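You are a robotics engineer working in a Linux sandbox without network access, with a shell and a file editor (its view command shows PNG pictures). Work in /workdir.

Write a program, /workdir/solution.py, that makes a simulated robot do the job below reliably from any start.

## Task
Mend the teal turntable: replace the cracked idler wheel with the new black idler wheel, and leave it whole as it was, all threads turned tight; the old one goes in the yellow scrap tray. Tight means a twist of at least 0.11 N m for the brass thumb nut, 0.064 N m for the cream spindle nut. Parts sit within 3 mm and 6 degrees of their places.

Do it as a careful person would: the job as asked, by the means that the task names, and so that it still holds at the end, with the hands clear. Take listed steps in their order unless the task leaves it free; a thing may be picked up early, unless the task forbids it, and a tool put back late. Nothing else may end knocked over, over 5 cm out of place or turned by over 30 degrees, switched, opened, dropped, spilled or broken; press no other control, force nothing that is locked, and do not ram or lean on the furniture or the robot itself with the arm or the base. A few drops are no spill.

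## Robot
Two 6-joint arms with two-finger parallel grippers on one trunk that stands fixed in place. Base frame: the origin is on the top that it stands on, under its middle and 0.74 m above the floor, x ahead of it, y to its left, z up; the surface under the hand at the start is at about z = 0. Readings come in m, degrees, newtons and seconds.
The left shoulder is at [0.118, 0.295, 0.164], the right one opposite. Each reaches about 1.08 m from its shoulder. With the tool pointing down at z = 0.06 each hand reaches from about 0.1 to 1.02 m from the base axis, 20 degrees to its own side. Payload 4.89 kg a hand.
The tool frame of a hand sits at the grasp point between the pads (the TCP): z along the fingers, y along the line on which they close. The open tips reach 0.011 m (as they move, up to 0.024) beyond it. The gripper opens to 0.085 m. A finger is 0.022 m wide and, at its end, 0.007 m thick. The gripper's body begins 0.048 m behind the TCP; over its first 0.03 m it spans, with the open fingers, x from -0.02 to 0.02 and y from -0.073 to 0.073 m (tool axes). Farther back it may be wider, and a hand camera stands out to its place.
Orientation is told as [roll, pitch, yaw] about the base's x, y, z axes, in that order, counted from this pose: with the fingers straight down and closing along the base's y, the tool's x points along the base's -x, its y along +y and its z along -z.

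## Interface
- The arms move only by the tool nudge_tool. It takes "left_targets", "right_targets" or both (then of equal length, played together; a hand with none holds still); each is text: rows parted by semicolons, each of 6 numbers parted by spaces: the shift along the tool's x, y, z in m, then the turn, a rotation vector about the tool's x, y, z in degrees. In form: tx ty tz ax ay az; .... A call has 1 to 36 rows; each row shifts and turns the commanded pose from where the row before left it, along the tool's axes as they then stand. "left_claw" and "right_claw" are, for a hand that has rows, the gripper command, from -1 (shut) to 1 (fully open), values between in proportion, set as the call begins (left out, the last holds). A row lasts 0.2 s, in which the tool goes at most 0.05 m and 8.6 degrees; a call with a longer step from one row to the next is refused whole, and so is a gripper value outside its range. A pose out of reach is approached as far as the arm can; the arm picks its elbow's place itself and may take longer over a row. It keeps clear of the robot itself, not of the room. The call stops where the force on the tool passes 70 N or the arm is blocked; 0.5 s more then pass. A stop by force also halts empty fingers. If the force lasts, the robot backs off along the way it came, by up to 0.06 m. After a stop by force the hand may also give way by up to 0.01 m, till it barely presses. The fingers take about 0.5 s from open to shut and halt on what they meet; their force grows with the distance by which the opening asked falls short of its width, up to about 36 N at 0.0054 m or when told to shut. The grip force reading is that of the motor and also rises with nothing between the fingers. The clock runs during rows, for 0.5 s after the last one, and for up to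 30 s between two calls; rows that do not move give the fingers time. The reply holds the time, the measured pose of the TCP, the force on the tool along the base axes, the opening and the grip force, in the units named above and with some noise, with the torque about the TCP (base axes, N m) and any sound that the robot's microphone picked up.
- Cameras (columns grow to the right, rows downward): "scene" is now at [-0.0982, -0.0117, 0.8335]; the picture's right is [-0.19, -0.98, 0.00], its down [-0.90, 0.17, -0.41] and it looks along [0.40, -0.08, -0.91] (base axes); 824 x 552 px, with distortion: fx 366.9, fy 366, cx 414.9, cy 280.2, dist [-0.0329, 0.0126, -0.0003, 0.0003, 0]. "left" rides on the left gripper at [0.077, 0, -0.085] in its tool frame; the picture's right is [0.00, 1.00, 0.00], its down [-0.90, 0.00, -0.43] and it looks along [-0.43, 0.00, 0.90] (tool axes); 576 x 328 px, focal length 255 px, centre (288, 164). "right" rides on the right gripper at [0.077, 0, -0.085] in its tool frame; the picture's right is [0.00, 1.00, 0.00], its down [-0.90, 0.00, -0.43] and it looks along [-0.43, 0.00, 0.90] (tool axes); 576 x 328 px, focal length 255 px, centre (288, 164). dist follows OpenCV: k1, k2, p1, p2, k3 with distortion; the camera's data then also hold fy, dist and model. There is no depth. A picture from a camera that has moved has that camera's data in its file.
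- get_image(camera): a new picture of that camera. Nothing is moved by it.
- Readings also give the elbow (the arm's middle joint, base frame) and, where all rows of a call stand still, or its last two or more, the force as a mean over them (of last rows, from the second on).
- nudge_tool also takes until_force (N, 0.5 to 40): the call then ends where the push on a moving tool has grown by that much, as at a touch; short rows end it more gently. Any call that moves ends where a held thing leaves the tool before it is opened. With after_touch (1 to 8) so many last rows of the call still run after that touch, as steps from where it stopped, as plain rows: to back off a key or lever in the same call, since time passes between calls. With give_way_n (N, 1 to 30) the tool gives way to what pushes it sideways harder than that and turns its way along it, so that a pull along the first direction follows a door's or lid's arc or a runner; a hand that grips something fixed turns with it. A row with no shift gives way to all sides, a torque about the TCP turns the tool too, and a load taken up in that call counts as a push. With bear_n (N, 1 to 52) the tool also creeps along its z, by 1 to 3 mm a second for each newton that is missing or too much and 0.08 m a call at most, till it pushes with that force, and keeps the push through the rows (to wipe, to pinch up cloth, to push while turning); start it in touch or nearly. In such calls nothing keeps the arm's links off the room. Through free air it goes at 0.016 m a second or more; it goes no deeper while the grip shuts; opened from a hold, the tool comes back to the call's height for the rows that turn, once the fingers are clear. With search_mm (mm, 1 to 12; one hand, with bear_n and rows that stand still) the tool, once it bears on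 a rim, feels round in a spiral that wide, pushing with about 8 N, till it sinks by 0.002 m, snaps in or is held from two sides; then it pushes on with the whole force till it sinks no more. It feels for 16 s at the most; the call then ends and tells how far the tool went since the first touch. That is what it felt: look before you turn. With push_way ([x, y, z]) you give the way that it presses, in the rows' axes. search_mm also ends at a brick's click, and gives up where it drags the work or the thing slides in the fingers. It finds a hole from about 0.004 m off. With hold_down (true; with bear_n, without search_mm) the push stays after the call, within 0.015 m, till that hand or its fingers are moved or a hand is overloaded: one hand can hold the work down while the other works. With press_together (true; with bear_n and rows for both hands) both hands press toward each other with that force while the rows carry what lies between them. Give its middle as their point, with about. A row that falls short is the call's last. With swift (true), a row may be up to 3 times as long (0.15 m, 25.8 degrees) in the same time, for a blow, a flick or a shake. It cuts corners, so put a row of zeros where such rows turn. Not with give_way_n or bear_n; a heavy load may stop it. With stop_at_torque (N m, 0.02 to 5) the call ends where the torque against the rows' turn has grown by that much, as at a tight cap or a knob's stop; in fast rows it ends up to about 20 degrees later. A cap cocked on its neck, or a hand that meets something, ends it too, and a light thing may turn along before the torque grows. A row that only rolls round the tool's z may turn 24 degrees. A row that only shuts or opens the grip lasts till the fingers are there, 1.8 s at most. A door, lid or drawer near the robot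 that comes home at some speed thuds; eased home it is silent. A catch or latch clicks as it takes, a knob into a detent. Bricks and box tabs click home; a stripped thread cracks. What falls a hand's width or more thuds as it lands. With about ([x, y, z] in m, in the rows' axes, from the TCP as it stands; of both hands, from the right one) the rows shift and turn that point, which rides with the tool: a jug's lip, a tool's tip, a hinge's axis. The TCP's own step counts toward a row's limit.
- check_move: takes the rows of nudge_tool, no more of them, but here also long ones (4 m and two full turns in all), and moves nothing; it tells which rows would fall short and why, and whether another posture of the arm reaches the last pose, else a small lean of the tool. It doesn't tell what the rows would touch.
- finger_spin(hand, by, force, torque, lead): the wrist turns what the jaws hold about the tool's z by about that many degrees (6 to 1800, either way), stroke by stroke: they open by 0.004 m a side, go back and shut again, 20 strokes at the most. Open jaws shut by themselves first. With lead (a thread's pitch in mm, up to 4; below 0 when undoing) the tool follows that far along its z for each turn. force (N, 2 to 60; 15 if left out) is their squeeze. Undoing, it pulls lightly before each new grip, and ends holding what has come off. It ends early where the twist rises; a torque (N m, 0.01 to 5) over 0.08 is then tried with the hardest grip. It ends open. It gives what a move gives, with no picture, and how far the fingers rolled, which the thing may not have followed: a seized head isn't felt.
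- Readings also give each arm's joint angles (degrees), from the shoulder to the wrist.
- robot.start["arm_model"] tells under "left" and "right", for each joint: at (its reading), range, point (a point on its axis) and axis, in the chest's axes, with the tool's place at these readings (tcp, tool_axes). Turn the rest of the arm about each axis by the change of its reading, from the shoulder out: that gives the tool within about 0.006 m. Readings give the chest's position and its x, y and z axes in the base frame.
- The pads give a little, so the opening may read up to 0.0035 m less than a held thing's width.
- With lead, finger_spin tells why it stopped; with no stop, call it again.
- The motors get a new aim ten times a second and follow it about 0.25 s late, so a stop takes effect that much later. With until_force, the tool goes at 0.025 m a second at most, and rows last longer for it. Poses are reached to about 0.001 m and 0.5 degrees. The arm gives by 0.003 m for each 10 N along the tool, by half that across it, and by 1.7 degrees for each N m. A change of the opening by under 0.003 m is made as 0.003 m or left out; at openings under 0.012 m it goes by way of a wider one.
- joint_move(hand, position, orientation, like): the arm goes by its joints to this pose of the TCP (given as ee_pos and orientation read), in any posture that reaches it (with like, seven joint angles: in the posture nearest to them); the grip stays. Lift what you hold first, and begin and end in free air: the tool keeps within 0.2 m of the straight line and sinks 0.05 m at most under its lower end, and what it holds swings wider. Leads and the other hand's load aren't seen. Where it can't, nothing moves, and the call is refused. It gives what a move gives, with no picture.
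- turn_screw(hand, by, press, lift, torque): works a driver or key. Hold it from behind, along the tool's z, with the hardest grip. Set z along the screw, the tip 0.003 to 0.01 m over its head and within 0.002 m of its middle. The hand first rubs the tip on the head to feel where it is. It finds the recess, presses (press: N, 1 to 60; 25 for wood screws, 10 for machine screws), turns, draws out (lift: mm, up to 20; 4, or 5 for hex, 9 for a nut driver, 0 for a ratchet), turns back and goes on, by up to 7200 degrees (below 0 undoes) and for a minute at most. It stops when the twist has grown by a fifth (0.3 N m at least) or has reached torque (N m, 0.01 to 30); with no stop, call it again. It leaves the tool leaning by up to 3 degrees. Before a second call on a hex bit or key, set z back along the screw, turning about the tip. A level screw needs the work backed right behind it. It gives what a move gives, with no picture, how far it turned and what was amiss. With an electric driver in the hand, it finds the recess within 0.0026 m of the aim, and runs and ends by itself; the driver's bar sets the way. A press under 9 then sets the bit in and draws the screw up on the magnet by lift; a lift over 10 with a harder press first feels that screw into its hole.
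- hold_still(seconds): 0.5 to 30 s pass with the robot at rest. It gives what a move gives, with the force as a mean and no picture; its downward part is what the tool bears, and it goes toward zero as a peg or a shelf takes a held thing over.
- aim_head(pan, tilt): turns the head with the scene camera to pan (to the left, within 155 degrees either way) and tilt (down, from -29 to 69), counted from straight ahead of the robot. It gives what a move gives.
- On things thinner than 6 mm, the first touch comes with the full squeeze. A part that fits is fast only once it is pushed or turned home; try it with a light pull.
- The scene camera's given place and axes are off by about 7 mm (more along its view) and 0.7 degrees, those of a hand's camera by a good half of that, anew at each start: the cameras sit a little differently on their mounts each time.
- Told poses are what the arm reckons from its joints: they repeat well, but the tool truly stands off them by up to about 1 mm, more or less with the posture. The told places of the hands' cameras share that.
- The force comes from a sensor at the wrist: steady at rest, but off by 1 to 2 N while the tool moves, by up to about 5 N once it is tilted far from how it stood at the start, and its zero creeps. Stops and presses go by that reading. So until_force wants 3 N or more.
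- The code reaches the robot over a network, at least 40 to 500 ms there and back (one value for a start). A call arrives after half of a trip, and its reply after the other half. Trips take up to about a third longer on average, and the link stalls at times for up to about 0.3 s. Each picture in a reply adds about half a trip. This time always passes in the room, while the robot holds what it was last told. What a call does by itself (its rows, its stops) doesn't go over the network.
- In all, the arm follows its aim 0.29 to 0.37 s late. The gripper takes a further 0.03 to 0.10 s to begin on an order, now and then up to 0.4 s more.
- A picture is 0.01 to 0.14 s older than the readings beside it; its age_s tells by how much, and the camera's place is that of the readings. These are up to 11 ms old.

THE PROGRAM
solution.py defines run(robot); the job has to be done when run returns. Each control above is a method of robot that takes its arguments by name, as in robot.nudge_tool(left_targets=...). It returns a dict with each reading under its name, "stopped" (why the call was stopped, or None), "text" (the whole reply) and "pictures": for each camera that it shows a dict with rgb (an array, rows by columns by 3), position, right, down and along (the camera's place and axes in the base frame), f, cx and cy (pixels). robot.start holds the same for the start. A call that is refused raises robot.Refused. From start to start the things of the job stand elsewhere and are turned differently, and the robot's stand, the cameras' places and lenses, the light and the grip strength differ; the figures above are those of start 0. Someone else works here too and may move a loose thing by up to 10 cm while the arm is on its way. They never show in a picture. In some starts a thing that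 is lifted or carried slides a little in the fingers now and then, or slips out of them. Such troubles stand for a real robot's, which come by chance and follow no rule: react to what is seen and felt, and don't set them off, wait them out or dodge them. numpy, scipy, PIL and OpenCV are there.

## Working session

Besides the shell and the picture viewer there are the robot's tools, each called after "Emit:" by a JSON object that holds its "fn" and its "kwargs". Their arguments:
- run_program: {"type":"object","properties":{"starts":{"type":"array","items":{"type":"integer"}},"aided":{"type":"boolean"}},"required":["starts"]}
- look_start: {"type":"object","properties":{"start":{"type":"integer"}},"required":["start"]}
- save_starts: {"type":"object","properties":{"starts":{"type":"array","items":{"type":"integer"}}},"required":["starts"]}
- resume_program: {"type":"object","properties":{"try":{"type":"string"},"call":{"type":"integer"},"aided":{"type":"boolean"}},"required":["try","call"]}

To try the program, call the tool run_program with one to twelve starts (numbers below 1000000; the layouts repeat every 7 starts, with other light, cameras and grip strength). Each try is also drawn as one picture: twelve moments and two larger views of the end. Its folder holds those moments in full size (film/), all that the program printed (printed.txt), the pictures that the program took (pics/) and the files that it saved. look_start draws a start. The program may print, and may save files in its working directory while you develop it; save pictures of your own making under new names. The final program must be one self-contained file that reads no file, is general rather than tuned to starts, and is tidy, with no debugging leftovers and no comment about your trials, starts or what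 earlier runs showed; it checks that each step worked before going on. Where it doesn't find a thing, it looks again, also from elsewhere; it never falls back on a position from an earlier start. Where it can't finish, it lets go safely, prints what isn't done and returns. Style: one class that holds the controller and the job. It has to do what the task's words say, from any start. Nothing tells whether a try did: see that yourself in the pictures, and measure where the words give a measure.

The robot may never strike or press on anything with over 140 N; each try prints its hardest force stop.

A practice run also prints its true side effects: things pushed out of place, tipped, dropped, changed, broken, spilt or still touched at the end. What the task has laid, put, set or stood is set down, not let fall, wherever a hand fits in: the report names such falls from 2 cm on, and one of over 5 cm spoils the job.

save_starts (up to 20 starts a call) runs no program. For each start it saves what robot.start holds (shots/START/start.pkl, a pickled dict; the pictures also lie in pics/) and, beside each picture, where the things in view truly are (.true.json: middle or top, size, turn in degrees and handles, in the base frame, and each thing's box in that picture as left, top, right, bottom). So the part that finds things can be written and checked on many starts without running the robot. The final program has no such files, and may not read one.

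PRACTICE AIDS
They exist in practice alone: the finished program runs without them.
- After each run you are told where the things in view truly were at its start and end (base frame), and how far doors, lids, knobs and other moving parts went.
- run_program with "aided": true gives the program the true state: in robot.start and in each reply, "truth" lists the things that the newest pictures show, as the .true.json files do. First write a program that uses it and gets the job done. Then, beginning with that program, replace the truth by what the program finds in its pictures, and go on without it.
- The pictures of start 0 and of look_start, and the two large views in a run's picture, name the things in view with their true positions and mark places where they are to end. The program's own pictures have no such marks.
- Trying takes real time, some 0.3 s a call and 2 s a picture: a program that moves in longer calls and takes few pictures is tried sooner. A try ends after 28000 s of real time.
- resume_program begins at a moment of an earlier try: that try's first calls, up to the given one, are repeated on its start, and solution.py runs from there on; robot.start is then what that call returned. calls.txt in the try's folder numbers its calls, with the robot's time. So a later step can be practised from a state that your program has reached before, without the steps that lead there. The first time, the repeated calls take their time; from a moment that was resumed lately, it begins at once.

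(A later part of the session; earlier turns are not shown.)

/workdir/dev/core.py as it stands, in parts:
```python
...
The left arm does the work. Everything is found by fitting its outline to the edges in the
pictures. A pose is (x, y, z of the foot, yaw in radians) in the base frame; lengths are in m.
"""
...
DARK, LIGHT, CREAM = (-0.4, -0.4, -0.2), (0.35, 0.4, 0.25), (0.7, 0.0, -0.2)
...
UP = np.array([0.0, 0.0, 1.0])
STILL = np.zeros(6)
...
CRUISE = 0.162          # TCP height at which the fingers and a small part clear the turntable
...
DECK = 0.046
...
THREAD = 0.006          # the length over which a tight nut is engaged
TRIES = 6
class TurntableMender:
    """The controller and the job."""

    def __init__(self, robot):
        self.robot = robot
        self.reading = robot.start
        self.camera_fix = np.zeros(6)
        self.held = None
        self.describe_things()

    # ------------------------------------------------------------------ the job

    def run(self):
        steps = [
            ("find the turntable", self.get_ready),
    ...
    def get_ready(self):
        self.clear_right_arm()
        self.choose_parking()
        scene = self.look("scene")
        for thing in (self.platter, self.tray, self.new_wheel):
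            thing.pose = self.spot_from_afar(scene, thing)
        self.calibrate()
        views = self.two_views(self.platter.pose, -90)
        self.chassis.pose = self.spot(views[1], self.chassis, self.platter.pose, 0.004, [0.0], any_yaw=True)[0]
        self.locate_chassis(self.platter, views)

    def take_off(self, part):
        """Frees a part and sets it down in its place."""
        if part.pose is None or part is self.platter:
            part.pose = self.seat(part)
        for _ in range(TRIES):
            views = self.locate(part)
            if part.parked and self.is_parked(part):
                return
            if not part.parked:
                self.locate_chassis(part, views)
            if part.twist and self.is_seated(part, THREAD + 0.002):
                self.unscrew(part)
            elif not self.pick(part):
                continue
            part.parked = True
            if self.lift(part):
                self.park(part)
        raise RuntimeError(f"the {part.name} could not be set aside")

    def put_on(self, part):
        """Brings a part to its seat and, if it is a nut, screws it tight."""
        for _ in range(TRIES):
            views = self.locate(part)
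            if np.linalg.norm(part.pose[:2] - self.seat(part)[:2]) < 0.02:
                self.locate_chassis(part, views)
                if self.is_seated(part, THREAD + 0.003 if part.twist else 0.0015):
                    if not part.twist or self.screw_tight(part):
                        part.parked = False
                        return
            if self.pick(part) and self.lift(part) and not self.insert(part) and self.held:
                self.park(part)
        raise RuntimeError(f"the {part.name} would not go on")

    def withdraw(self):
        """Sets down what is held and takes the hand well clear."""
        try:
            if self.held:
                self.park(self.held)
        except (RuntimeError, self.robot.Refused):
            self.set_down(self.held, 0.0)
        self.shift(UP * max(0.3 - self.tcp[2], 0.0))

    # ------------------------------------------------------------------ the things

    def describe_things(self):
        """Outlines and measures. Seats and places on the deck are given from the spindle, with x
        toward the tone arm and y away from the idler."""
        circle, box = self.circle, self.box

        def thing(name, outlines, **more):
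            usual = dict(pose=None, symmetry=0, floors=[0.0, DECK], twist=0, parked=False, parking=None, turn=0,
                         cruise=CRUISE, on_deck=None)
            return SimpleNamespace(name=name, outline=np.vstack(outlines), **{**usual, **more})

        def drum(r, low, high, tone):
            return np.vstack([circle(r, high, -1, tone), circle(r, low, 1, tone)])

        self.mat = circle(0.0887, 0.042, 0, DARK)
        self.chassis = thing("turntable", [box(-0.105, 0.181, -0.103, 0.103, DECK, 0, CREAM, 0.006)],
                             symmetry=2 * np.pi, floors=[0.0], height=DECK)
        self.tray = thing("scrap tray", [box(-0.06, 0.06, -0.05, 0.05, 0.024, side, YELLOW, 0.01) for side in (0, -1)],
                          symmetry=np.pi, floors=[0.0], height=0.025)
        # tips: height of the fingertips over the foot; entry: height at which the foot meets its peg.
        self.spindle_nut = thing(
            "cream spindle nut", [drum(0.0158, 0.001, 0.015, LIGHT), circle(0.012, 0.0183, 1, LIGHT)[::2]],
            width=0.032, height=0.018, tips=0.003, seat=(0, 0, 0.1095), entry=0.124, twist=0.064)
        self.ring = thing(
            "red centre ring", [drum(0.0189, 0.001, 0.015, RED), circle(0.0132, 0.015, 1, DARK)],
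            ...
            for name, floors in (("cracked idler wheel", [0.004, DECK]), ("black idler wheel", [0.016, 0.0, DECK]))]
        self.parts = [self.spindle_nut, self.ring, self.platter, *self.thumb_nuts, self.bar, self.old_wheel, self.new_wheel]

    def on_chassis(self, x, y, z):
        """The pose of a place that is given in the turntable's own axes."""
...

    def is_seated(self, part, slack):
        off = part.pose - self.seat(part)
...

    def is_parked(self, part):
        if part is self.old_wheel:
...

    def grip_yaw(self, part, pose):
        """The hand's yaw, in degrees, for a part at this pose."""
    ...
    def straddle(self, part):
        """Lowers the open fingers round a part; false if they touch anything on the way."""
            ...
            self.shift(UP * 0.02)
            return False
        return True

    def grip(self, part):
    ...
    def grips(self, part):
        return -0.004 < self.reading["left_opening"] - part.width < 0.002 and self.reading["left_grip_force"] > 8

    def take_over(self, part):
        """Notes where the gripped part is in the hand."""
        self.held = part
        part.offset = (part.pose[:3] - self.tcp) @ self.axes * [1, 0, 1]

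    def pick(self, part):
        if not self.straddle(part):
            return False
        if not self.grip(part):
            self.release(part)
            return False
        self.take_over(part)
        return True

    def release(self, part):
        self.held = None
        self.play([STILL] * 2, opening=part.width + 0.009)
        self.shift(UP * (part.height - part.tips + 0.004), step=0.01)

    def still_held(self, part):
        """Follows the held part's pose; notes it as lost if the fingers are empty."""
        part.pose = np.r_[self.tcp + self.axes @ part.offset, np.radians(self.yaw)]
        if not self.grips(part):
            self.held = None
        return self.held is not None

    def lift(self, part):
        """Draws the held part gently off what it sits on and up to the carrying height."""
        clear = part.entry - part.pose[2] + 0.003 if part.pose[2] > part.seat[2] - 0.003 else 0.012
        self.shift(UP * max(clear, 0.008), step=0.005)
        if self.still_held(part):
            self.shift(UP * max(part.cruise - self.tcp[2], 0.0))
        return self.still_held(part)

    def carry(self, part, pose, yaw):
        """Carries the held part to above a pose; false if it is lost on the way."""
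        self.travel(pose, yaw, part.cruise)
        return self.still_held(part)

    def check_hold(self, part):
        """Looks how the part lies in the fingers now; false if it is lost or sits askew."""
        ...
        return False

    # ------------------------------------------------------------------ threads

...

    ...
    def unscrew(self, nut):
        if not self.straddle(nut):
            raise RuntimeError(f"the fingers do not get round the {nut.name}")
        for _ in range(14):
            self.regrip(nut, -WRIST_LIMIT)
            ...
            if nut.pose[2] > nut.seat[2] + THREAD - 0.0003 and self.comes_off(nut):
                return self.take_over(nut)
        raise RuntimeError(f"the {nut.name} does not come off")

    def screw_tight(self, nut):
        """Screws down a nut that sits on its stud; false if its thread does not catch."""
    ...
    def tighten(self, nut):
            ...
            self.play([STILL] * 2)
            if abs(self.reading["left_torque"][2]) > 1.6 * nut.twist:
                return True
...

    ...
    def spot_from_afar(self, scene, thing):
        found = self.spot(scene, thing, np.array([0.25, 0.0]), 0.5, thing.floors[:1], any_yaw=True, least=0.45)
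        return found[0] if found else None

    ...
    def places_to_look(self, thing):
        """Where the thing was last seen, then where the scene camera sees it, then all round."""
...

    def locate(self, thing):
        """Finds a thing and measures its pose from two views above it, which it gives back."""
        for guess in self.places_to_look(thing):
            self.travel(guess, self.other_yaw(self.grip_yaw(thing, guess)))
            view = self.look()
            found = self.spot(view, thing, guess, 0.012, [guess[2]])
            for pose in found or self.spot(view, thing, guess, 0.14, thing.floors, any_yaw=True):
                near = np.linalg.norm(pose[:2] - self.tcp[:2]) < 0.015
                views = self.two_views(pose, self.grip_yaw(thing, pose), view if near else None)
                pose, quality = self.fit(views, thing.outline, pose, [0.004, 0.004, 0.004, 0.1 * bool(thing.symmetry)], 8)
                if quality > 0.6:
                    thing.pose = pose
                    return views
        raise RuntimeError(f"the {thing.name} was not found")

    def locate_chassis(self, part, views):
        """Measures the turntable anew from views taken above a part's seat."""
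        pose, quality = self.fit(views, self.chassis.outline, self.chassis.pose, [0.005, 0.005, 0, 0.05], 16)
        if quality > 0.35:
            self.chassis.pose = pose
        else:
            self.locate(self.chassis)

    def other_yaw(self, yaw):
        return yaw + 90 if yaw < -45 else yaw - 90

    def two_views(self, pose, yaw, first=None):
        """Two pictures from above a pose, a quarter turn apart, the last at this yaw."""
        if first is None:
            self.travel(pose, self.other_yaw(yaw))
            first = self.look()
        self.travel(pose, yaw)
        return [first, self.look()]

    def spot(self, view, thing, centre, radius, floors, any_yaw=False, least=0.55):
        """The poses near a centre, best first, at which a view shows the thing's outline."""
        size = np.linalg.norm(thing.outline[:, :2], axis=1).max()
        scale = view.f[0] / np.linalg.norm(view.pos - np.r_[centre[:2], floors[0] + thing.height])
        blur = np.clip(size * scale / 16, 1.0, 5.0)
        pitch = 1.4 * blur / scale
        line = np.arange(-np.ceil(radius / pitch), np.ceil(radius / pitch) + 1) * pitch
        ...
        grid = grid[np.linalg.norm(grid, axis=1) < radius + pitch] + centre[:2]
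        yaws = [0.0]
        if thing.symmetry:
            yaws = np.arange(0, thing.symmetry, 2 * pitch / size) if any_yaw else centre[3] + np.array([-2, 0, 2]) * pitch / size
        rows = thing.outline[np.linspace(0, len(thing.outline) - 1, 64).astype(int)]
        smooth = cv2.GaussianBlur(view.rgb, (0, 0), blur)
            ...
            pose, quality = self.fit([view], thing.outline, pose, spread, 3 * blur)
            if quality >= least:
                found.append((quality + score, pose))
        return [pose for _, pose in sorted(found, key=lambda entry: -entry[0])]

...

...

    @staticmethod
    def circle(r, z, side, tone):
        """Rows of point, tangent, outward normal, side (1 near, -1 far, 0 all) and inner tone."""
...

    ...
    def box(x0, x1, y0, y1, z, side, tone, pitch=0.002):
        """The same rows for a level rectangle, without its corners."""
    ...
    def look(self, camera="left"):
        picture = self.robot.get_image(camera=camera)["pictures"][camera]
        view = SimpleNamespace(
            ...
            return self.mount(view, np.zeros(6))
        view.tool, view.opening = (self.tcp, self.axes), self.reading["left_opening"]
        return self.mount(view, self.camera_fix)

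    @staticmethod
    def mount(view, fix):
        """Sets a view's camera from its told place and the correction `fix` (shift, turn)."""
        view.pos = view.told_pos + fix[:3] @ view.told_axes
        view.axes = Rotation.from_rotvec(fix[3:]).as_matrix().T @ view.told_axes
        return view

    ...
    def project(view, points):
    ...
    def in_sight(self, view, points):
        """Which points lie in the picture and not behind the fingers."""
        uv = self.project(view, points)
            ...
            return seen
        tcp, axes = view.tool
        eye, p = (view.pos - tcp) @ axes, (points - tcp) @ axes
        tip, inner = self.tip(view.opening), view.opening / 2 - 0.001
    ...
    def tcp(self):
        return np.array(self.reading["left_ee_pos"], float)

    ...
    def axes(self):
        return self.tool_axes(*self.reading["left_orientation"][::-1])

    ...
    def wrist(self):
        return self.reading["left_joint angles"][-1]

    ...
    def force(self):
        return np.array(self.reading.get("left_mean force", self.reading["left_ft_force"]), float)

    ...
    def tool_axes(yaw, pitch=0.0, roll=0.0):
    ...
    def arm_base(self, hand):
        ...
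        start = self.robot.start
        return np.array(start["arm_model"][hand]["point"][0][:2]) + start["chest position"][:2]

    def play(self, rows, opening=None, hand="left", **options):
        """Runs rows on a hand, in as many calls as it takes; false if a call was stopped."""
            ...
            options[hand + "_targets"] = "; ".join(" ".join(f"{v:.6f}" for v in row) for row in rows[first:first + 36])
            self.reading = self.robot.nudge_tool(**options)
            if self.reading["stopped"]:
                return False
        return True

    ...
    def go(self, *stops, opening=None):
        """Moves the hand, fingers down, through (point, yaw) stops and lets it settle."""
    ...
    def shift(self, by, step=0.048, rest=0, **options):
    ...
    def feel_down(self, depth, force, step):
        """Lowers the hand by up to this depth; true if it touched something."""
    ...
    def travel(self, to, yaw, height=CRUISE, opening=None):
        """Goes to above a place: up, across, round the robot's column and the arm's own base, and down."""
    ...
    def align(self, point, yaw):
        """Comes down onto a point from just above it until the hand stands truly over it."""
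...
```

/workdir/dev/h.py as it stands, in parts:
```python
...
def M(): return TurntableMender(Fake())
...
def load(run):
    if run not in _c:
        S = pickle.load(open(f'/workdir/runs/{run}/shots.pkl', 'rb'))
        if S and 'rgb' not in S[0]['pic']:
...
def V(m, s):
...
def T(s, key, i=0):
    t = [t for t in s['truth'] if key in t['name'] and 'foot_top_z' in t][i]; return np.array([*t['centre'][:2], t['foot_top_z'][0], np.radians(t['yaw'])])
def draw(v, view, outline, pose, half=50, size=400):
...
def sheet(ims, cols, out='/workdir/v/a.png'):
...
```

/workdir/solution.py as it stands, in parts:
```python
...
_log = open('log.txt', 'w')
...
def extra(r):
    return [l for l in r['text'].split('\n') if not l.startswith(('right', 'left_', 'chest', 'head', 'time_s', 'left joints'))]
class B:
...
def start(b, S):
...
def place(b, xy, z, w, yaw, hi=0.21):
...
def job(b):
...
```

View /workdir/v/a.png

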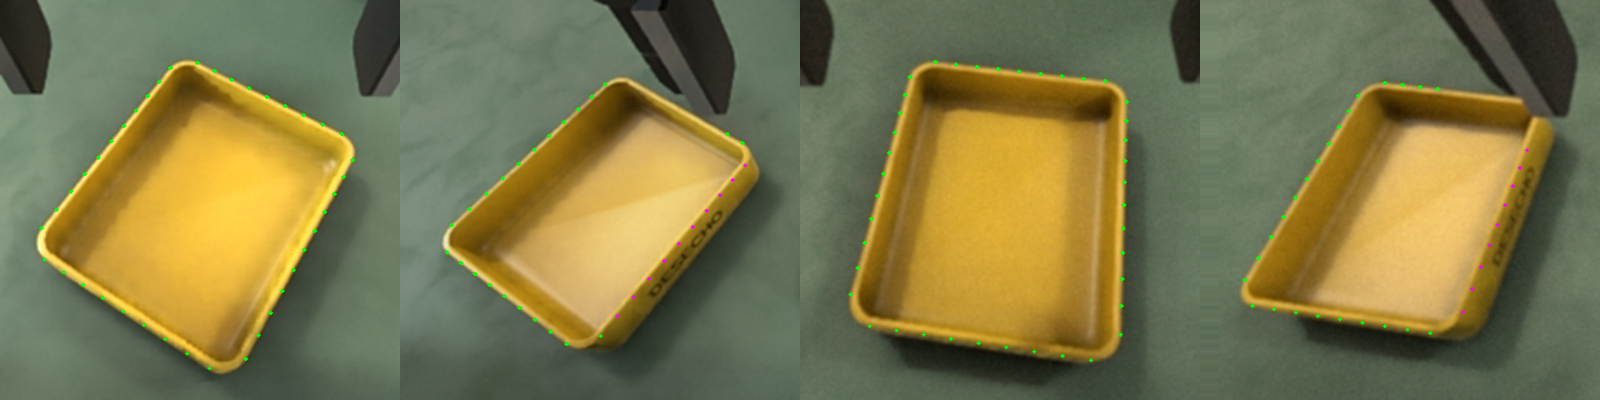

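```bash
cd /workdir/dev; python - <<'E'
s=open('core.py').read()
def between(a, b, new):
    global s
    i = s.index(a); j = s.index(b, i); s = s[:i] + new + s[j:]
s=s.replace('''    """The controller and the job."""

''','''    """The controller and the job."""

    class Slipped(Exception):
        """The held part has left the fingers."""

''')
between('        views = self.two_views(self.platter.pose, -90)', '    # ------------------------------------------------------------------ the things', '''        views = self.two_views(self.platter.pose, -90)
        found = self.spot(views[1], self.chassis, self.platter.pose, 0.003, [0.0], np.pi, least=0.0)
        if not found:
            raise RuntimeError("the turntable's deck was not found")
        self.chassis.pose = found[0]

    def take_off(self, part):
        """Frees a part and sets it down in its place."""
        for _ in range(TRIES):
            try:
                self.locate(part)
                if not part.fitted and self.is_parked(part):
                    return
                if self.unscrew(part) if part.fitted and part.twist else self.pick(part):
                    self.lift(part)
                    self.park(part)
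            except self.Slipped:
                print(f"The {part.name} slipped out of the fingers; looking for it.")
        raise RuntimeError(f"the {part.name} could not be set aside")

    def put_on(self, part):
        """Brings a part to its seat and, if it is a nut, screws it tight."""
        for _ in range(TRIES):
            try:
                if part is self.platter and not part.fitted:
                    self.locate_seat(part)
                self.locate(part)
                if part.fitted and (not part.twist or self.screw_tight(part)):
                    return
                if self.pick(part):
                    self.lift(part)
                    if not self.insert(part):
                        self.park(part)
            except self.Slipped:
                print(f"The {part.name} slipped out of the fingers; looking for it.")
        raise RuntimeError(f"the {part.name} would not go on")

    def withdraw(self):
        """Sets down what is held and takes the hand well clear."""
        try:
            if self.held:
                self.park(self.held)
        except (RuntimeError, self.Slipped, self.robot.Refused):
            if self.held:
                self.set_down(self.held, 0.0)
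        self.shift(UP * max(0.3 - self.tcp[2], 0.0))

''')
s=s.replace('''twist=0, parked=False, parking=None, turn=0,
                         cruise=CRUISE, on_deck=None)''','''twist=0, fitted=True, parking=None, turn=0,
                         cruise=CRUISE, on_deck=None, twin=None)''')
s=s.replace('''        self.chassis = thing("turntable", [box(-0.105, 0.181, -0.103, 0.103, DECK, 0, CREAM, 0.006)],
                             symmetry=2 * np.pi, floors=[0.0], height=DECK)''','''        self.deck = box(-0.105, 0.181, -0.103, 0.103, DECK, 0, CREAM, 0.006)
        self.chassis = thing("turntable", [self.deck], symmetry=2 * np.pi, floors=[0.0], height=DECK, fitted=False)''')
s=s.replace('''symmetry=np.pi, floors=[0.0], height=0.025)''','''symmetry=np.pi, floors=[0.0], height=0.025, fitted=False)''')
s=s.replace('''        self.parts = [self.spindle_nut, self.ring, self.platter, *self.thumb_nuts, self.bar, self.old_wheel, self.new_wheel]
''','''        self.new_wheel.fitted = False
        for one, other in (self.thumb_nuts, (self.old_wheel, self.new_wheel)):
            one.twin, other.twin = other, one
''')
between('    def is_seated(', '    def is_parked', '''    def is_seated(self, part):
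        """Whether the part's measured pose is on its seat; a nut may stand anywhere on its thread."""
        off = part.pose - self.seat(part)
        return np.linalg.norm(off[:2]) < 0.0025 and -0.002 < off[2] < 0.002 + (THREAD + 0.001 if part.twist else 0)

''')
between('    def take_over(', '    # ------------------------------------------------------------------ threads', '''    def take_over(self, part):
        """Notes where the gripped part is in the hand."""
        self.held = part
        part.offset = (part.pose[:3] - self.tcp) @ self.axes * [1, 0, 1]

    def pick(self, part):
        if not self.straddle(part):
            return False
        if not self.grip(part):
            self.release(part)
            return False
        self.take_over(part)
        return True

    def release(self, part):
        self.held = None
        self.play([STILL] * 2, opening=part.width + 0.009)
        self.shift(UP * (part.height - part.tips + 0.004), step=0.01)

    def lift(self, part):
        """Draws the held part gently off what it sits on and up to the carrying height."""
        near_seat = np.linalg.norm(part.pose[:2] - self.seat(part)[:2]) < 0.01
        part.fitted = False
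        self.shift(UP * max(part.entry - part.pose[2] + 0.003 if near_seat else 0.0, 0.012), step=0.006)
        self.shift(UP * max(part.cruise - self.tcp[2], 0.0), rest=1)

    def check_hold(self, part):
        """Looks how the part lies in the fingers now."""
        view = self.look()
        view.discs = []
        self.fit([view], part.outline, np.r_[part.pose, 0, 0], [0.001, 0.001, 0.003, 0, 0.05, 0.05], 8)

    def hand_for(self, part, point, yaw):
        """Where the TCP has to be for the held part's foot to be at a point."""
        return point[:3] - self.tool_axes(yaw) @ part.offset

    def park(self, part):
        """Sets the held part down in its place on the table, on the deck or in the tray."""
        if part is self.old_wheel:
            self.locate(self.tray)
            part.parking = self.tray.pose + [0, 0, 0.004, 0]
        elif part.on_deck:
            part.parking = self.on_chassis(*part.on_deck, DECK)
        yaw = self.grip_yaw(part, part.parking)
        self.travel(part.parking, yaw, part.cruise)
        self.check_hold(part)
        self.go((self.hand_for(part, part.parking + [0, 0, 0.012, 0], yaw), yaw))
        self.set_down(part, part.parking[2])

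    def set_down(self, part, floor):
        self.feel_down(part.pose[2] - floor + 0.008, 3, 0.002)
        part.pose[2] = floor
        self.release(part)

    def insert(self, part):
        """Lowers the held part onto its peg and lets go of it there; false if it does not go on."""
        for _ in range(3):
            if part is not self.platter:
                self.locate_seat(part)
            seat = self.seat(part)
            home, yaw = seat[2] + (THREAD if part.twist else 0), self.grip_yaw(part, seat)
            if part is self.platter:
                self.travel(seat, yaw, part.cruise)
            self.check_hold(part)
            self.align(self.hand_for(part, np.r_[seat[:2], part.entry + 0.004], yaw), yaw)
            self.feel_down(part.pose[2] - home + 0.005, 6, 0.003 if part is self.platter else 0.0015)
            if part.pose[2] > home + 0.0015:
                self.play([STILL] * 2, bear_n=8, search_mm=3)
            if part.pose[2] < home + 0.0015:
                part.fitted = True
                self.release(part)
                return True
            self.lift(part)
        return False

''')
s=s.replace('''            raise RuntimeError(f"the fingers do not get round the {nut.name}")
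''','''            return False
''')
s=s.replace('''                return self.take_over(nut)
''','''                self.take_over(nut)
                return True
''')
s=s.replace("thing.floors[:1], any_yaw=True, least=0.45)","thing.floors[:1], np.pi, least=0.45)").replace("self.spot(scene, thing, np.array([0.25, 0.0]),","self.spot(scene, thing, np.array([0.25, 0.0, 0.0, 0.0]),")
between('    def locate(self, thing)', '    def other_yaw', '''    def locate(self, thing):
        """Finds a thing and measures its pose from two views above it."""
        if thing.fitted:
            views, guess = self.locate_seat(thing), self.seat(thing)
            if thing.twist and thing.pose is not None:
                guess[2] = thing.pose[2]
            thing.pose = guess
            thing.fitted = self.measure(thing, views, guess) and self.is_seated(thing)
            if thing.fitted:
                return
        for guess in self.places_to_look(thing):
            self.travel(guess, self.other_yaw(self.grip_yaw(thing, guess)))
            view = self.look()
            for radius, floors, swing in ((0.012, [guess[2]], 0.1), (0.14, thing.floors, 0.6 if thing is self.chassis else np.pi)):
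                for pose in self.spot(view, thing, guess, radius, floors, swing)[:2]:
                    near = np.linalg.norm(pose[:2] - view.tool[0][:2]) < 0.015
                    if self.measure(thing, self.two_views(pose, self.grip_yaw(thing, pose), view if near else None), pose):
                        return
        raise RuntimeError(f"the {thing.name} was not found")

    def measure(self, thing, views, guess):
        """Fits a thing's pose to the views; false if they do not show it there."""
        pose, quality = self.fit(views, thing.outline, guess, [0.004, 0.004, 0.004, 0.1 * bool(thing.symmetry)], 8)
        if quality > 0.6:
            thing.pose = pose
        return quality > 0.6

    def locate_seat(self, part):
        """Measures the turntable anew from two views above a part's seat, and gives these views."""
        for _ in range(3):
            seat = self.seat(part)
            views = self.two_views(seat, self.grip_yaw(part, seat))
            outline = np.vstack([self.deck, self.circle(0.0887, 0.094, 0, DARK)]) if self.platter.fitted else self.deck
            pose, quality = self.fit(views, outline, self.chassis.pose, [0.005, 0.005, 0.001, 0.05], 16)
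            if quality > 0.6:
                self.chassis.pose = pose
                return views
            self.locate(self.chassis)
        raise RuntimeError("the turntable was not found")

''')
s=s.replace('''    def spot(self, view, thing, centre, radius, floors, any_yaw=False, least=0.55):
        """The poses near a centre, best first, at which a view shows the thing's outline."""''','''    def spot(self, view, thing, centre, radius, floors, swing=0.0, least=0.55):
        """The poses, best first, at which a view shows the thing, within a radius and a swing of yaw of a pose."""''')
s=s.replace('''        yaws = [0.0]
        if thing.symmetry:
            yaws = np.arange(0, thing.symmetry, 2 * pitch / size) if any_yaw else centre[3] + np.array([-2, 0, 2]) * pitch / size
''','''        swing = min(swing, thing.symmetry / 2)
        yaws = centre[3] + np.linspace(-swing, swing, 1 + 2 * int(np.ceil(swing * size / pitch / 2)))
''')
s=s.replace('''            if quality >= least:
''','''            twin = thing.twin and (self.seat(thing.twin) if thing.twin.fitted and self.chassis.pose is not None else thing.twin.pose)
            if quality >= least and (twin is None or np.linalg.norm(pose[:2] - twin[:2]) > 0.012):
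''')
s=s.replace('''        view.tool, view.opening = (self.tcp, self.axes), self.reading["left_opening"]
''','''        view.tool, view.opening = (self.tcp, self.axes), self.reading["left_opening"]
        view.discs = []
        if self.platter.fitted and self.platter.pose is not None:
            centre = self.platter.pose if self.chassis.pose is None else self.chassis.pose
            view.discs += [(np.r_[centre[:2], z], 0.096) for z in (0.052, 0.09)]
        if self.held:
            size = np.linalg.norm(self.held.outline[:, :2], axis=1).max()
            view.discs += [(self.held.pose[:3] + UP * z, size + 0.001) for z in (0, self.held.height)]
''')
s=s.replace('''        tcp, axes = view.tool
''','''        for centre, radius in view.discs:
            share = (view.pos[2] - centre[2]) / np.maximum(view.pos[2] - points[..., 2:], 1e-3)
            off = view.pos + share * (points - view.pos) - centre
            seen &= (share[..., 0] > 1) | (np.linalg.norm(off, axis=-1) > radius)
        tcp, axes = view.tool
''').replace("not behind the fingers.","not behind the fingers, the platter or the held part.")
s=s.replace('''            self.reading = self.robot.nudge_tool(**options)
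''','''            self.reading = self.robot.nudge_tool(**options)
            if self.held:
                self.follow(self.held)
''')
s=s.replace('''    @staticmethod
    def line_rows(''','''    def follow(self, part):
        """Keeps the held part's pose up to date and notices when it is gone."""
        part.pose = np.r_[self.tcp + self.axes @ part.offset, np.radians(self.yaw)]
        if not self.grips(part):
            self.held = None
            raise self.Slipped()

    @staticmethod
    def line_rows(''')
open('core.py','w').write(s)
E
cat > wrap.py <<'E'


# ---------------------------------------------------------------- development wrapper
import pickle, time, traceback, sys
_t0 = time.time(); _log = open('log.txt', 'w'); _print = print
def log(*a):
    _log.write(' '.join(str(x) for x in a) + '\n'); _log.flush()
def print(*a):
    log('PRINT', *a); _print(*a)
def mm(x): return '[' + ' '.join('%.1f' % v for v in np.asarray(x) * 1000) + ']'
def who(skip=('play', 'go', 'shift', 'nudge_tool', 'look', 'fit', 'get_image', '<lambda>', 'run', '<module>', 'call')):
    f = sys._getframe(1); out = []
    while f and len(out) < 3:
        if f.f_code.co_name not in skip: out.append(f.f_code.co_name)
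        if f.f_code.co_name == 'run': break
        f = f.f_back
    return '<'.join(out)
class Spy:
    def __init__(s, robot): s.r = robot; s.start = dict(robot.start); s.Refused = robot.Refused; s.n = 0; s.shots = []; s.truth = []
    def __getattr__(s, name):
        def call(**k):
            r = getattr(s.r, name)(**k); s.n += 1
            if name == 'get_image':
                s.truth = r.get('truth', []); cam = k['camera']
                s.shots.append(dict(tag=who(), n=s.n, cam=cam, pic={a: b for a, b in r['pictures'][cam].items() if a != 'rgb'}, truth=s.truth, fix=s.m.camera_fix.copy(),
                    held=s.m.held and (s.m.held.name, s.m.held.pose.copy()), read={a: b for a, b in s.m.reading.items() if a not in ('pictures', 'text', 'truth', 'arm_model')}))
                log('%d  pic %d' % (s.n, len(s.shots) - 1), who())
            elif 'left_ee_pos' in r:
                extra = [l for l in r['text'].split('\n') if not l.startswith(('right', 'left_', 'chest', 'head', 'time_s', 'left joints'))]
                log('%d t%.0f' % (s.n, r['time_s']), who(), mm(r['left_ee_pos']), *r['left_orientation'], 'j%.0f' % r['left_joint angles'][-1], 'F', *['%.1f' % v for v in r.get('left_mean force', r['left_ft_force'])], 'T', r['left_torque'][2], 'o%.1f' % (r['left_opening'] * 1000), '%.0f' % r['left_grip_force'], *extra)
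            return r
        return call
class Dev(TurntableMender):
    quiet = False
    def spot(s, view, thing, *a, **k):
        s.quiet = True; f = super().spot(view, thing, *a, **k); s.quiet = False
        log('     spot', thing.name, a[1], [mm(p[:3]) for p in f[:3]]); return f
    def fit(s, views, outline, pose, spread, *a, **k):
        p, q = super().fit(views, outline, pose, spread, *a, **k)
        if not s.quiet: log('     fit', who(), mm(p[:3]), 'moved', mm((p - pose)[:3]), np.round(np.degrees(p[3:]), 1), 'q%.2f' % q, mm(s.camera_fix) if k.get('calibrate') else '')
        return p, q
    def locate(s, thing):
        super().locate(thing)
        t = [t for t in s.robot.truth if t['name'].split()[-2:] == thing.name.split()[-2:] or t['name'].endswith(thing.name)]
        log('     LOCATED', thing.name, mm(thing.pose[:3]), 'fitted' if thing.fitted else '', 'off seat ' + mm((thing.pose - s.seat(thing))[:3]) if thing.fitted else '', [(x.get('centre', x.get('top'))[:2], x.get('foot_top_z'), x.get('tilt')) for x in t])
    def take_off(s, part): log('=== OFF', part.name, '(real %.0f s)' % (time.time() - _t0)); super().take_off(part)
    def put_on(s, part): log('=== ON', part.name, '(real %.0f s)' % (time.time() - _t0)); super().put_on(part)
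    def choose_parking(s):
        super().choose_parking(); log('     parking', [mm(p.parking[:2]) for p in (s.platter, s.spindle_nut, s.ring)])
def run(robot):
    spy = Spy(robot); m = spy.m = Dev(spy)
    try: m.run()
    except Exception: print(traceback.format_exc())
    pickle.dump(spy.shots, open('shots.pkl', 'wb'))
E
cat core.py wrap.py > ../solution.py; python -m pyflakes core.py 2>/dev/null; cat > t9.py <<'E'
from h import *
# parking from a stored hand picture
import inspect
m = M(); s = load('007_start0')[19]; 
m.travel = lambda *a, **k: None
for k in (0,3,4,5,6):
    st = pickle.load(open(f'/workdir/shots/{k}/start.pkl', 'rb')); m.robot.pic = st['pictures']['left']; m.reading = st
    try: m.choose_parking(); print([p.parking for p in (m.platter, m.spindle_nut, m.ring)])
    except RuntimeError as e: print(e)
E
python t9.py
```

```text
there is no room on the table for the platter
there is no room on the table for the platter
there is no room on the table for the platter
there is no room on the table for the platter
there is no room on the table for the platter
```

```bash
cd /workdir/dev; (cat core.py wrap.py; echo 'Dev.run = Dev.get_ready') > ../solution.py
```

```text
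(no output)
```

Emit:
{"fn": "run_program", "kwargs": {"starts": [0,1,2,3,4,5,6], "aided": true}}

```text
start 0: the program ran to its end; ended at 46 s after 20 calls; force stops 0; side effects: none; picture: runs/009_start0/film.png
truly, at the start (base frame, m): teal turntable middle [0.209, 0.067, 0.062], turned -97.0 degrees; black idler wheel middle [0.037, -0.232, 0.024], turned -101.0 degrees; turntable platter middle [0.213, 0.105, 0.081], turned -97.0 degrees; red centre ring middle [0.213, 0.105, 0.101], turned -97.0 degrees; cream spindle nut middle [0.213, 0.105, 0.119], turned -97.0 degrees; yellow scrap tray top [0.23, -0.192, 0.004], turned -113.0 degrees; turntable leaflet middle [0.457, 0.027, 0.133], turned -88.0 degrees; orange flannel middle [0.596, 0.442, 0.007], its own corners [[0.685, 0.589, 0.001], [0.535, 0.593, 0.001], [0.523, 0.293, 0.001], [0.622, 0.293, 0.021]], 40% lying open
truly, at the end (base frame, m): teal turntable middle [0.209, 0.067, 0.062], turned -97.0 degrees; black idler wheel middle [0.037, -0.232, 0.024], turned -101.0 degrees; turntable platter middle [0.213, 0.105, 0.081], turned -97.0 degrees; red centre ring middle [0.213, 0.105, 0.101], turned -97.0 degrees; cream spindle nut middle [0.213, 0.105, 0.119], turned -97.0 degrees; yellow scrap tray top [0.23, -0.192, 0.004], turned -113.0 degrees; turntable leaflet middle [0.457, 0.027, 0.133], turned -88.0 degrees; yellow scrap tray middle [0.23, -0.192, 0.013], turned -113.0 degrees; spare part board middle [0.037, -0.232, 0.013], turned -101.0 degrees

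start 1: the program ran to its end; ended at 49 s after 20 calls; force stops 0; side effects: none; picture: runs/009_start1/film.png
truly, at the start (base frame, m): teal turntable middle [0.194, 0.004, 0.062], turned -91.0 degrees; black idler wheel middle [0.082, -0.247, 0.024], turned -84.0 degrees; turntable platter middle [0.195, 0.042, 0.081], turned -91.0 degrees; red centre ring middle [0.195, 0.042, 0.101], turned -91.0 degrees; cream spindle nut middle [0.195, 0.042, 0.119], turned -91.0 degrees; yellow scrap tray top [0.238, -0.29, 0.004], turned -93.0 degrees; turntable leaflet middle [0.434, 0.023, 0.133], turned -93.0 degrees; red bead middle [0.51, -0.4, 0.014], turned -8.0 degrees; orange flannel middle [0.596, 0.442, 0.007], its own corners [[0.685, 0.589, 0.001], [0.535, 0.593, 0.001], [0.523, 0.293, 0.001], [0.622, 0.293, 0.021]], 40% lying open; yellow scrap tray middle [0.238, -0.29, 0.013], turned -93.0 degrees
truly, at the end (base frame, m): teal turntable middle [0.194, 0.004, 0.062], turned -91.0 degrees; black idler wheel middle [0.082, -0.247, 0.024], turned -84.0 degrees; turntable platter middle [0.195, 0.042, 0.081], turned -91.0 degrees; red centre ring middle [0.195, 0.042, 0.101], turned -91.0 degrees; cream spindle nut middle [0.195, 0.042, 0.119], turned -91.0 degrees; yellow scrap tray top [0.238, -0.29, 0.004], turned -93.0 degrees; turntable leaflet middle [0.434, 0.023, 0.133], turned -93.0 degrees; spare part board middle [0.082, -0.247, 0.013], turned -84.0 degrees; yellow scrap tray middle [0.238, -0.29, 0.013], turned -93.0 degrees

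start 2: the program ran to its end; ended at 50 s after 20 calls; force stops 0; side effects: none; picture: runs/009_start2/film.png
truly, at the start (base frame, m): teal turntable middle [0.2, 0.015, 0.062], turned -94.0 degrees; black idler wheel middle [0.074, -0.262, 0.024], turned -102.0 degrees; turntable platter middle [0.203, 0.053, 0.081], turned -94.0 degrees; red centre ring middle [0.203, 0.053, 0.101], turned -94.0 degrees; cream spindle nut middle [0.203, 0.053, 0.119], turned -94.0 degrees; yellow scrap tray top [0.246, -0.25, 0.004], turned -121.0 degrees; turntable leaflet middle [0.447, 0.029, 0.133], turned -87.0 degrees; red bead middle [0.51, -0.4, 0.014], turned -8.0 degrees; orange flannel middle [0.596, 0.442, 0.007], its own corners [[0.685, 0.589, 0.001], [0.535, 0.593, 0.001], [0.523, 0.293, 0.001], [0.622, 0.293, 0.021]], 40% lying open
truly, at the end (base frame, m): teal turntable middle [0.2, 0.015, 0.062], turned -94.0 degrees; black idler wheel middle [0.074, -0.262, 0.024], turned -102.0 degrees; turntable platter middle [0.203, 0.053, 0.081], turned -94.0 degrees; red centre ring middle [0.203, 0.053, 0.101], turned -94.0 degrees; cream spindle nut middle [0.203, 0.053, 0.119], turned -94.0 degrees; yellow scrap tray top [0.246, -0.25, 0.004], turned -121.0 degrees; turntable leaflet middle [0.447, 0.029, 0.133], turned -87.0 degrees; yellow scrap tray middle [0.246, -0.25, 0.013], turned -121.0 degrees; spare part board middle [0.074, -0.262, 0.013], turned -102.0 degrees

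start 3: the program ran to its end; ended at 41 s after 20 calls; force stops 0; side effects: none; picture: runs/009_start3/film.png
truly, at the start (base frame, m): teal turntable middle [0.184, 0.075, 0.062], turned -94.0 degrees; black idler wheel middle [0.064, -0.22, 0.024], turned -93.0 degrees; turntable platter middle [0.187, 0.113, 0.081], turned -94.0 degrees; red centre ring middle [0.187, 0.113, 0.101], turned -94.0 degrees; cream spindle nut middle [0.187, 0.113, 0.119], turned -94.0 degrees; yellow scrap tray top [0.256, -0.213, 0.004], turned -98.0 degrees; turntable leaflet middle [0.452, 0.059, 0.133], turned -83.0 degrees; orange flannel middle [0.596, 0.442, 0.007], its own corners [[0.685, 0.589, 0.001], [0.535, 0.593, 0.001], [0.523, 0.293, 0.001], [0.622, 0.293, 0.021]], 40% lying open; yellow scrap tray middle [0.256, -0.213, 0.013], turned -98.0 degrees
truly, at the end (base frame, m): teal turntable middle [0.184, 0.075, 0.062], turned -94.0 degrees; black idler wheel middle [0.064, -0.22, 0.024], turned -93.0 degrees; turntable platter middle [0.187, 0.113, 0.081], turned -94.0 degrees; red centre ring middle [0.187, 0.113, 0.101], turned -94.0 degrees; cream spindle nut middle [0.187, 0.113, 0.119], turned -94.0 degrees; yellow scrap tray top [0.256, -0.213, 0.004], turned -98.0 degrees; turntable leaflet middle [0.452, 0.059, 0.133], turned -83.0 degrees; yellow scrap tray middle [0.256, -0.213, 0.013], turned -98.0 degrees; spare part board middle [0.064, -0.22, 0.013], turned -93.0 degrees

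start 4: the program ran to its end; ended at 45 s after 20 calls; force stops 0; side effects: none; picture: runs/009_start4/film.png
truly, at the start (base frame, m): teal turntable middle [0.196, 0.037, 0.062], turned -96.0 degrees; black idler wheel middle [0.029, -0.266, 0.024], turned -70.0 degrees; turntable platter middle [0.2, 0.075, 0.081], turned -96.0 degrees; red centre ring middle [0.2, 0.075, 0.101], turned -96.0 degrees; cream spindle nut middle [0.2, 0.075, 0.119], turned -96.0 degrees; yellow scrap tray top [0.255, -0.22, 0.004], turned -88.0 degrees; turntable leaflet middle [0.444, 0.014, 0.133], turned -90.0 degrees; orange flannel middle [0.596, 0.442, 0.007], its own corners [[0.685, 0.589, 0.001], [0.535, 0.593, 0.001], [0.523, 0.293, 0.001], [0.622, 0.293, 0.021]], 40% lying open; red bead middle [0.51, -0.4, 0.014], turned -8.0 degrees; yellow scrap tray middle [0.255, -0.22, 0.013], turned -88.0 degrees
truly, at the end (base frame, m): teal turntable middle [0.196, 0.037, 0.062], turned -96.0 degrees; black idler wheel middle [0.029, -0.266, 0.024], turned -70.0 degrees; turntable platter middle [0.2, 0.075, 0.081], turned -96.0 degrees; red centre ring middle [0.2, 0.075, 0.101], turned -96.0 degrees; cream spindle nut middle [0.2, 0.075, 0.119], turned -96.0 degrees; yellow scrap tray top [0.255, -0.22, 0.004], turned -88.0 degrees; turntable leaflet middle [0.444, 0.014, 0.133], turned -90.0 degrees; yellow scrap tray middle [0.255, -0.22, 0.013], turned -88.0 degrees; spare part board middle [0.029, -0.266, 0.013], turned -70.0 degrees

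start 5: the program ran to its end; ended at 49 s after 20 calls; force stops 0; side effects: none; picture: runs/009_start5/film.png
truly, at the start (base frame, m): teal turntable middle [0.199, 0.056, 0.062], turned -93.0 degrees; black idler wheel middle [0.038, -0.204, 0.024], turned -89.0 degrees; turntable platter middle [0.201, 0.094, 0.081], turned -93.0 degrees; red centre ring middle [0.201, 0.094, 0.101], turned -93.0 degrees; cream spindle nut middle [0.201, 0.094, 0.119], turned -93.0 degrees; yellow scrap tray top [0.256, -0.282, 0.004], turned -106.0 degrees; turntable leaflet middle [0.45, 0.005, 0.133], turned -91.0 degrees; orange flannel middle [0.596, 0.442, 0.007], its own corners [[0.685, 0.589, 0.001], [0.535, 0.593, 0.001], [0.523, 0.293, 0.001], [0.622, 0.293, 0.021]], 40% lying open; red bead middle [0.51, -0.4, 0.014], turned -8.0 degrees; yellow scrap tray middle [0.256, -0.282, 0.013], turned -106.0 degrees
truly, at the end (base frame, m): teal turntable middle [0.199, 0.056, 0.062], turned -93.0 degrees; black idler wheel middle [0.038, -0.204, 0.024], turned -89.0 degrees; turntable platter middle [0.201, 0.094, 0.081], turned -93.0 degrees; red centre ring middle [0.201, 0.094, 0.101], turned -93.0 degrees; cream spindle nut middle [0.201, 0.094, 0.119], turned -93.0 degrees; yellow scrap tray top [0.256, -0.282, 0.004], turned -106.0 degrees; turntable leaflet middle [0.45, 0.005, 0.133], turned -91.0 degrees; spare part board middle [0.038, -0.204, 0.013], turned -89.0 degrees; yellow scrap tray middle [0.256, -0.282, 0.013], turned -106.0 degrees

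start 6: the program ran to its end; ended at 47 s after 20 calls; force stops 0; side effects: none; picture: runs/009_start6/film.png
truly, at the start (base frame, m): teal turntable middle [0.203, 0.062, 0.062], turned -95.0 degrees; black idler wheel middle [0.067, -0.214, 0.024], turned -94.0 degrees; turntable platter middle [0.206, 0.1, 0.081], turned -95.0 degrees; red centre ring middle [0.206, 0.1, 0.101], turned -95.0 degrees; cream spindle nut middle [0.206, 0.1, 0.119], turned -95.0 degrees; yellow scrap tray top [0.25, -0.288, 0.004], turned -78.0 degrees; turntable leaflet middle [0.454, 0.035, 0.133], turned -95.0 degrees; orange flannel middle [0.596, 0.442, 0.007], its own corners [[0.685, 0.589, 0.001], [0.535, 0.593, 0.001], [0.523, 0.293, 0.001], [0.622, 0.293, 0.021]], 40% lying open; red bead middle [0.51, -0.4, 0.014], turned -8.0 degrees
truly, at the end (base frame, m): teal turntable middle [0.203, 0.062, 0.062], turned -95.0 degrees; black idler wheel middle [0.067, -0.214, 0.024], turned -94.0 degrees; turntable platter middle [0.206, 0.1, 0.081], turned -95.0 degrees; red centre ring middle [0.206, 0.1, 0.101], turned -95.0 degrees; cream spindle nut middle [0.206, 0.1, 0.119], turned -95.0 degrees; yellow scrap tray top [0.25, -0.288, 0.004], turned -78.0 degrees; turntable leaflet middle [0.454, 0.035, 0.133], turned -95.0 degrees; spare part board middle [0.067, -0.214, 0.013], turned -94.0 degrees; yellow scrap tray middle [0.25, -0.288, 0.013], turned -78.0 degrees
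```

```bash
cd /workdir; cat runs/009_start1/log.txt | cut -c1-200; for k in 0 2 3 4 5 6; do grep -h -E "parking|spot turntable|calibrate<.* q|stopped|PRINT" runs/009_start$k/log.txt | cut -c1-200; done; cd dev; cat > t9.py <<'E'
from h import *
ims=[]
for k in range(6):
    m = M(); s = load(f'009_start{k}')[0]; v = V(m, s); m.travel = lambda *a, **k: None
    m.choose_parking(); im = v.rgb[..., ::-1].astype(np.uint8).copy()
    for p, r in ((m.platter, .094), (m.spindle_nut, .016), (m.ring, .019)):
        for q in m.project(v, m.circle(r, 0, 0, DARK)[:, :3] + p.parking[:3]): cv2.circle(im, tuple(q.astype(int)), 1, (0, 255, 255))
    ims.append(cv2.rotate(im, cv2.ROTATE_180))
sheet(ims, 3)
E
python t9.py
```

```text
1 t6 clear_right_arm<get_ready [602.7 128.3 283.4] 0.0 0.0 0.0 j16 F 0.0 -0.4 0.1 T 0.01 o85.3 0
2 t9 travel<choose_parking<choose_parking [349.6 400.2 359.5] -0.1 -0.1 0.0 j-24 F -0.1 0.2 0.2 T 0.01 o85.3 0
3  pic 0 choose_parking<choose_parking<get_ready
     parking ['[335.0 520.0]', '[320.0 290.0]', '[395.0 295.0]']
4  pic 1 get_ready
     spot platter 0.5 ['[198.8 46.2 51.9]']
     spot scrap tray 0.5 ['[241.6 -280.4 10.0]', '[71.1 -223.2 62.8]', '[250.9 -88.4 1.0]']
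     spot black idler wheel 0.5 ['[89.8 -243.6 12.0]']
5 t32 travel<calibrate<get_ready [197.8 46.7 240.4] -0.3 0.2 -90.0 j-40 F -0.7 -0.3 0.6 T 0.01 o85.3 0
6  pic 2 calibrate<get_ready
     spot platter 0.15 ['[189.7 49.6 61.6]', '[231.2 136.0 50.8]', '[202.7 -65.1 51.1]']
7 t34 calibrate<get_ready [190.0 49.2 220.0] 0.3 0.2 -90.0 j-39 F -0.5 -0.2 0.0 T 0.02 o85.3 0
8  pic 3 calibrate<get_ready
9 t36 calibrate<get_ready [190.3 49.1 162.2] 0.2 -0.3 -90.0 j-39 F -0.1 0.2 0.7 T 0.02 o85.3 0
10  pic 4 calibrate<get_ready
11 t38 calibrate<get_ready [189.3 50.3 162.0] 0.2 0.2 0.1 j51 F -0.1 0.1 0.2 T 0.0 o85.3 0
12  pic 5 calibrate<get_ready
13 t41 calibrate<get_ready [190.0 49.3 161.8] 0.2 0.1 90.0 j141 F -0.5 0.2 0.1 T -0.01 o85.3 0
14  pic 6 calibrate<get_ready
15 t43 calibrate<get_ready [209.3 70.2 220.0] 0.0 0.1 89.9 j136 F -0.2 -0.4 -0.1 T -0.01 o85.3 0
16  pic 7 calibrate<get_ready
     fit calibrate<get_ready [194.9 41.7 52.0] moved [5.2 -7.9 0.0] [0.] q1.00 [3.2 2.4 11.9 -2.7 6.3 0.3]
17 t46 travel<two_views<get_ready [195.0 41.1 161.5] 0.0 0.0 0.0 j51 F -1.2 -0.5 0.7 T 0.0 o85.3 0
18  pic 8 two_views<get_ready
19 t49 travel<two_views<get_ready [195.2 41.8 162.4] -0.1 0.0 -90.2 j-39 F -0.1 -0.2 -0.1 T 0.0 o85.3 0
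20  pic 9 two_views<get_ready
     spot turntable 0.003 ['[194.5 41.5 -0.3]']
2 t10 travel<choose_parking<choose_parking [349.8 400.8 359.8] 0.0 -0.1 0.0 j-24 F -0.3 -0.1 0.8 T 0.0 o85.3 0
3  pic 0 choose_parking<choose_parking<get_ready
     parking ['[340.0 524.9]', '[315.0 279.9]', '[385.0 299.9]']
     fit calibrate<get_ready [213.2 105.2 52.0] moved [-1.7 -2.5 0.0] [0.] q0.97 [-2.8 -2.1 7.4 -5.2 2.9 8.4]
     spot turntable 0.003 ['[213.2 104.9 -0.0]']
2 t10 travel<choose_parking<choose_parking [349.9 399.8 360.1] -0.1 -0.1 0.0 j-24 F 0.0 -0.7 -0.2 T -0.01 o85.2 0
3  pic 0 choose_parking<choose_parking<get_ready
     parking ['[340.0 520.0]', '[325.0 300.0]', '[400.0 310.0]']
     fit calibrate<get_ready [203.5 52.3 52.0] moved [-2.4 5.3 0.0] [0.] q1.00 [-0.8 -0.7 -10.4 9.8 -4.3 -6.0]
     spot turntable 0.003 ['[203.6 52.2 0.3]']
2 t9 travel<choose_parking<choose_parking [350.1 399.8 359.8] 0.0 -0.1 0.0 j-24 F -0.6 0.8 0.5 T 0.0 o85.1 0
3  pic 0 choose_parking<choose_parking<get_ready
     parking ['[340.0 520.0]', '[335.0 325.0]', '[410.0 335.0]']
     fit calibrate<get_ready [186.7 113.5 52.0] moved [1.8 -3.7 0.0] [0.] q1.00 [2.2 1.8 1.9 -5.5 -1.5 -3.3]
     spot turntable 0.003 ['[186.6 113.0 -0.3]']
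2 t9 travel<choose_parking<choose_parking [350.4 400.5 359.4] 0.0 -0.1 0.0 j-24 F 0.8 0.3 -0.6 T 0.0 o85.2 0
3  pic 0 choose_parking<choose_parking<get_ready
     parking ['[339.8 519.9]', '[314.8 279.9]', '[389.8 289.9]']
     fit calibrate<get_ready [199.5 74.6 52.0] moved [0.7 1.5 0.0] [0.] q1.00 [1.0 -2.0 1.2 0.9 -1.8 4.7]
     spot turntable 0.003 ['[199.4 75.0 0.3]']
2 t11 travel<choose_parking<choose_parking [349.8 400.5 359.9] 0.0 -0.1 0.0 j-24 F 1.4 0.4 0.9 T -0.01 o85.2 0
3  pic 0 choose_parking<choose_parking<get_ready
     parking ['[339.9 525.1]', '[309.9 270.1]', '[379.9 285.1]']
     fit calibrate<get_ready [201.2 93.8 52.0] moved [-1.1 -1.5 0.0] [0.] q1.00 [-0.7 0.4 3.0 1.0 -1.4 -4.0]
     spot turntable 0.003 ['[201.1 93.7 0.2]']
2 t11 travel<choose_parking<choose_parking [350.3 400.2 359.8] 0.0 -0.1 0.0 j-24 F 0.5 0.0 -0.5 T -0.01 o85.1 0
3  pic 0 choose_parking<choose_parking<get_ready
     parking ['[340.1 515.2]', '[315.1 275.2]', '[370.1 320.2]']
     fit calibrate<get_ready [206.3 100.5 52.0] moved [3.2 -0.8 0.0] [0.] q1.00 [-1.9 0.8 -10.1 -2.3 6.0 -3.3]
     spot turntable 0.003 ['[206.2 100.5 -0.0]']
```

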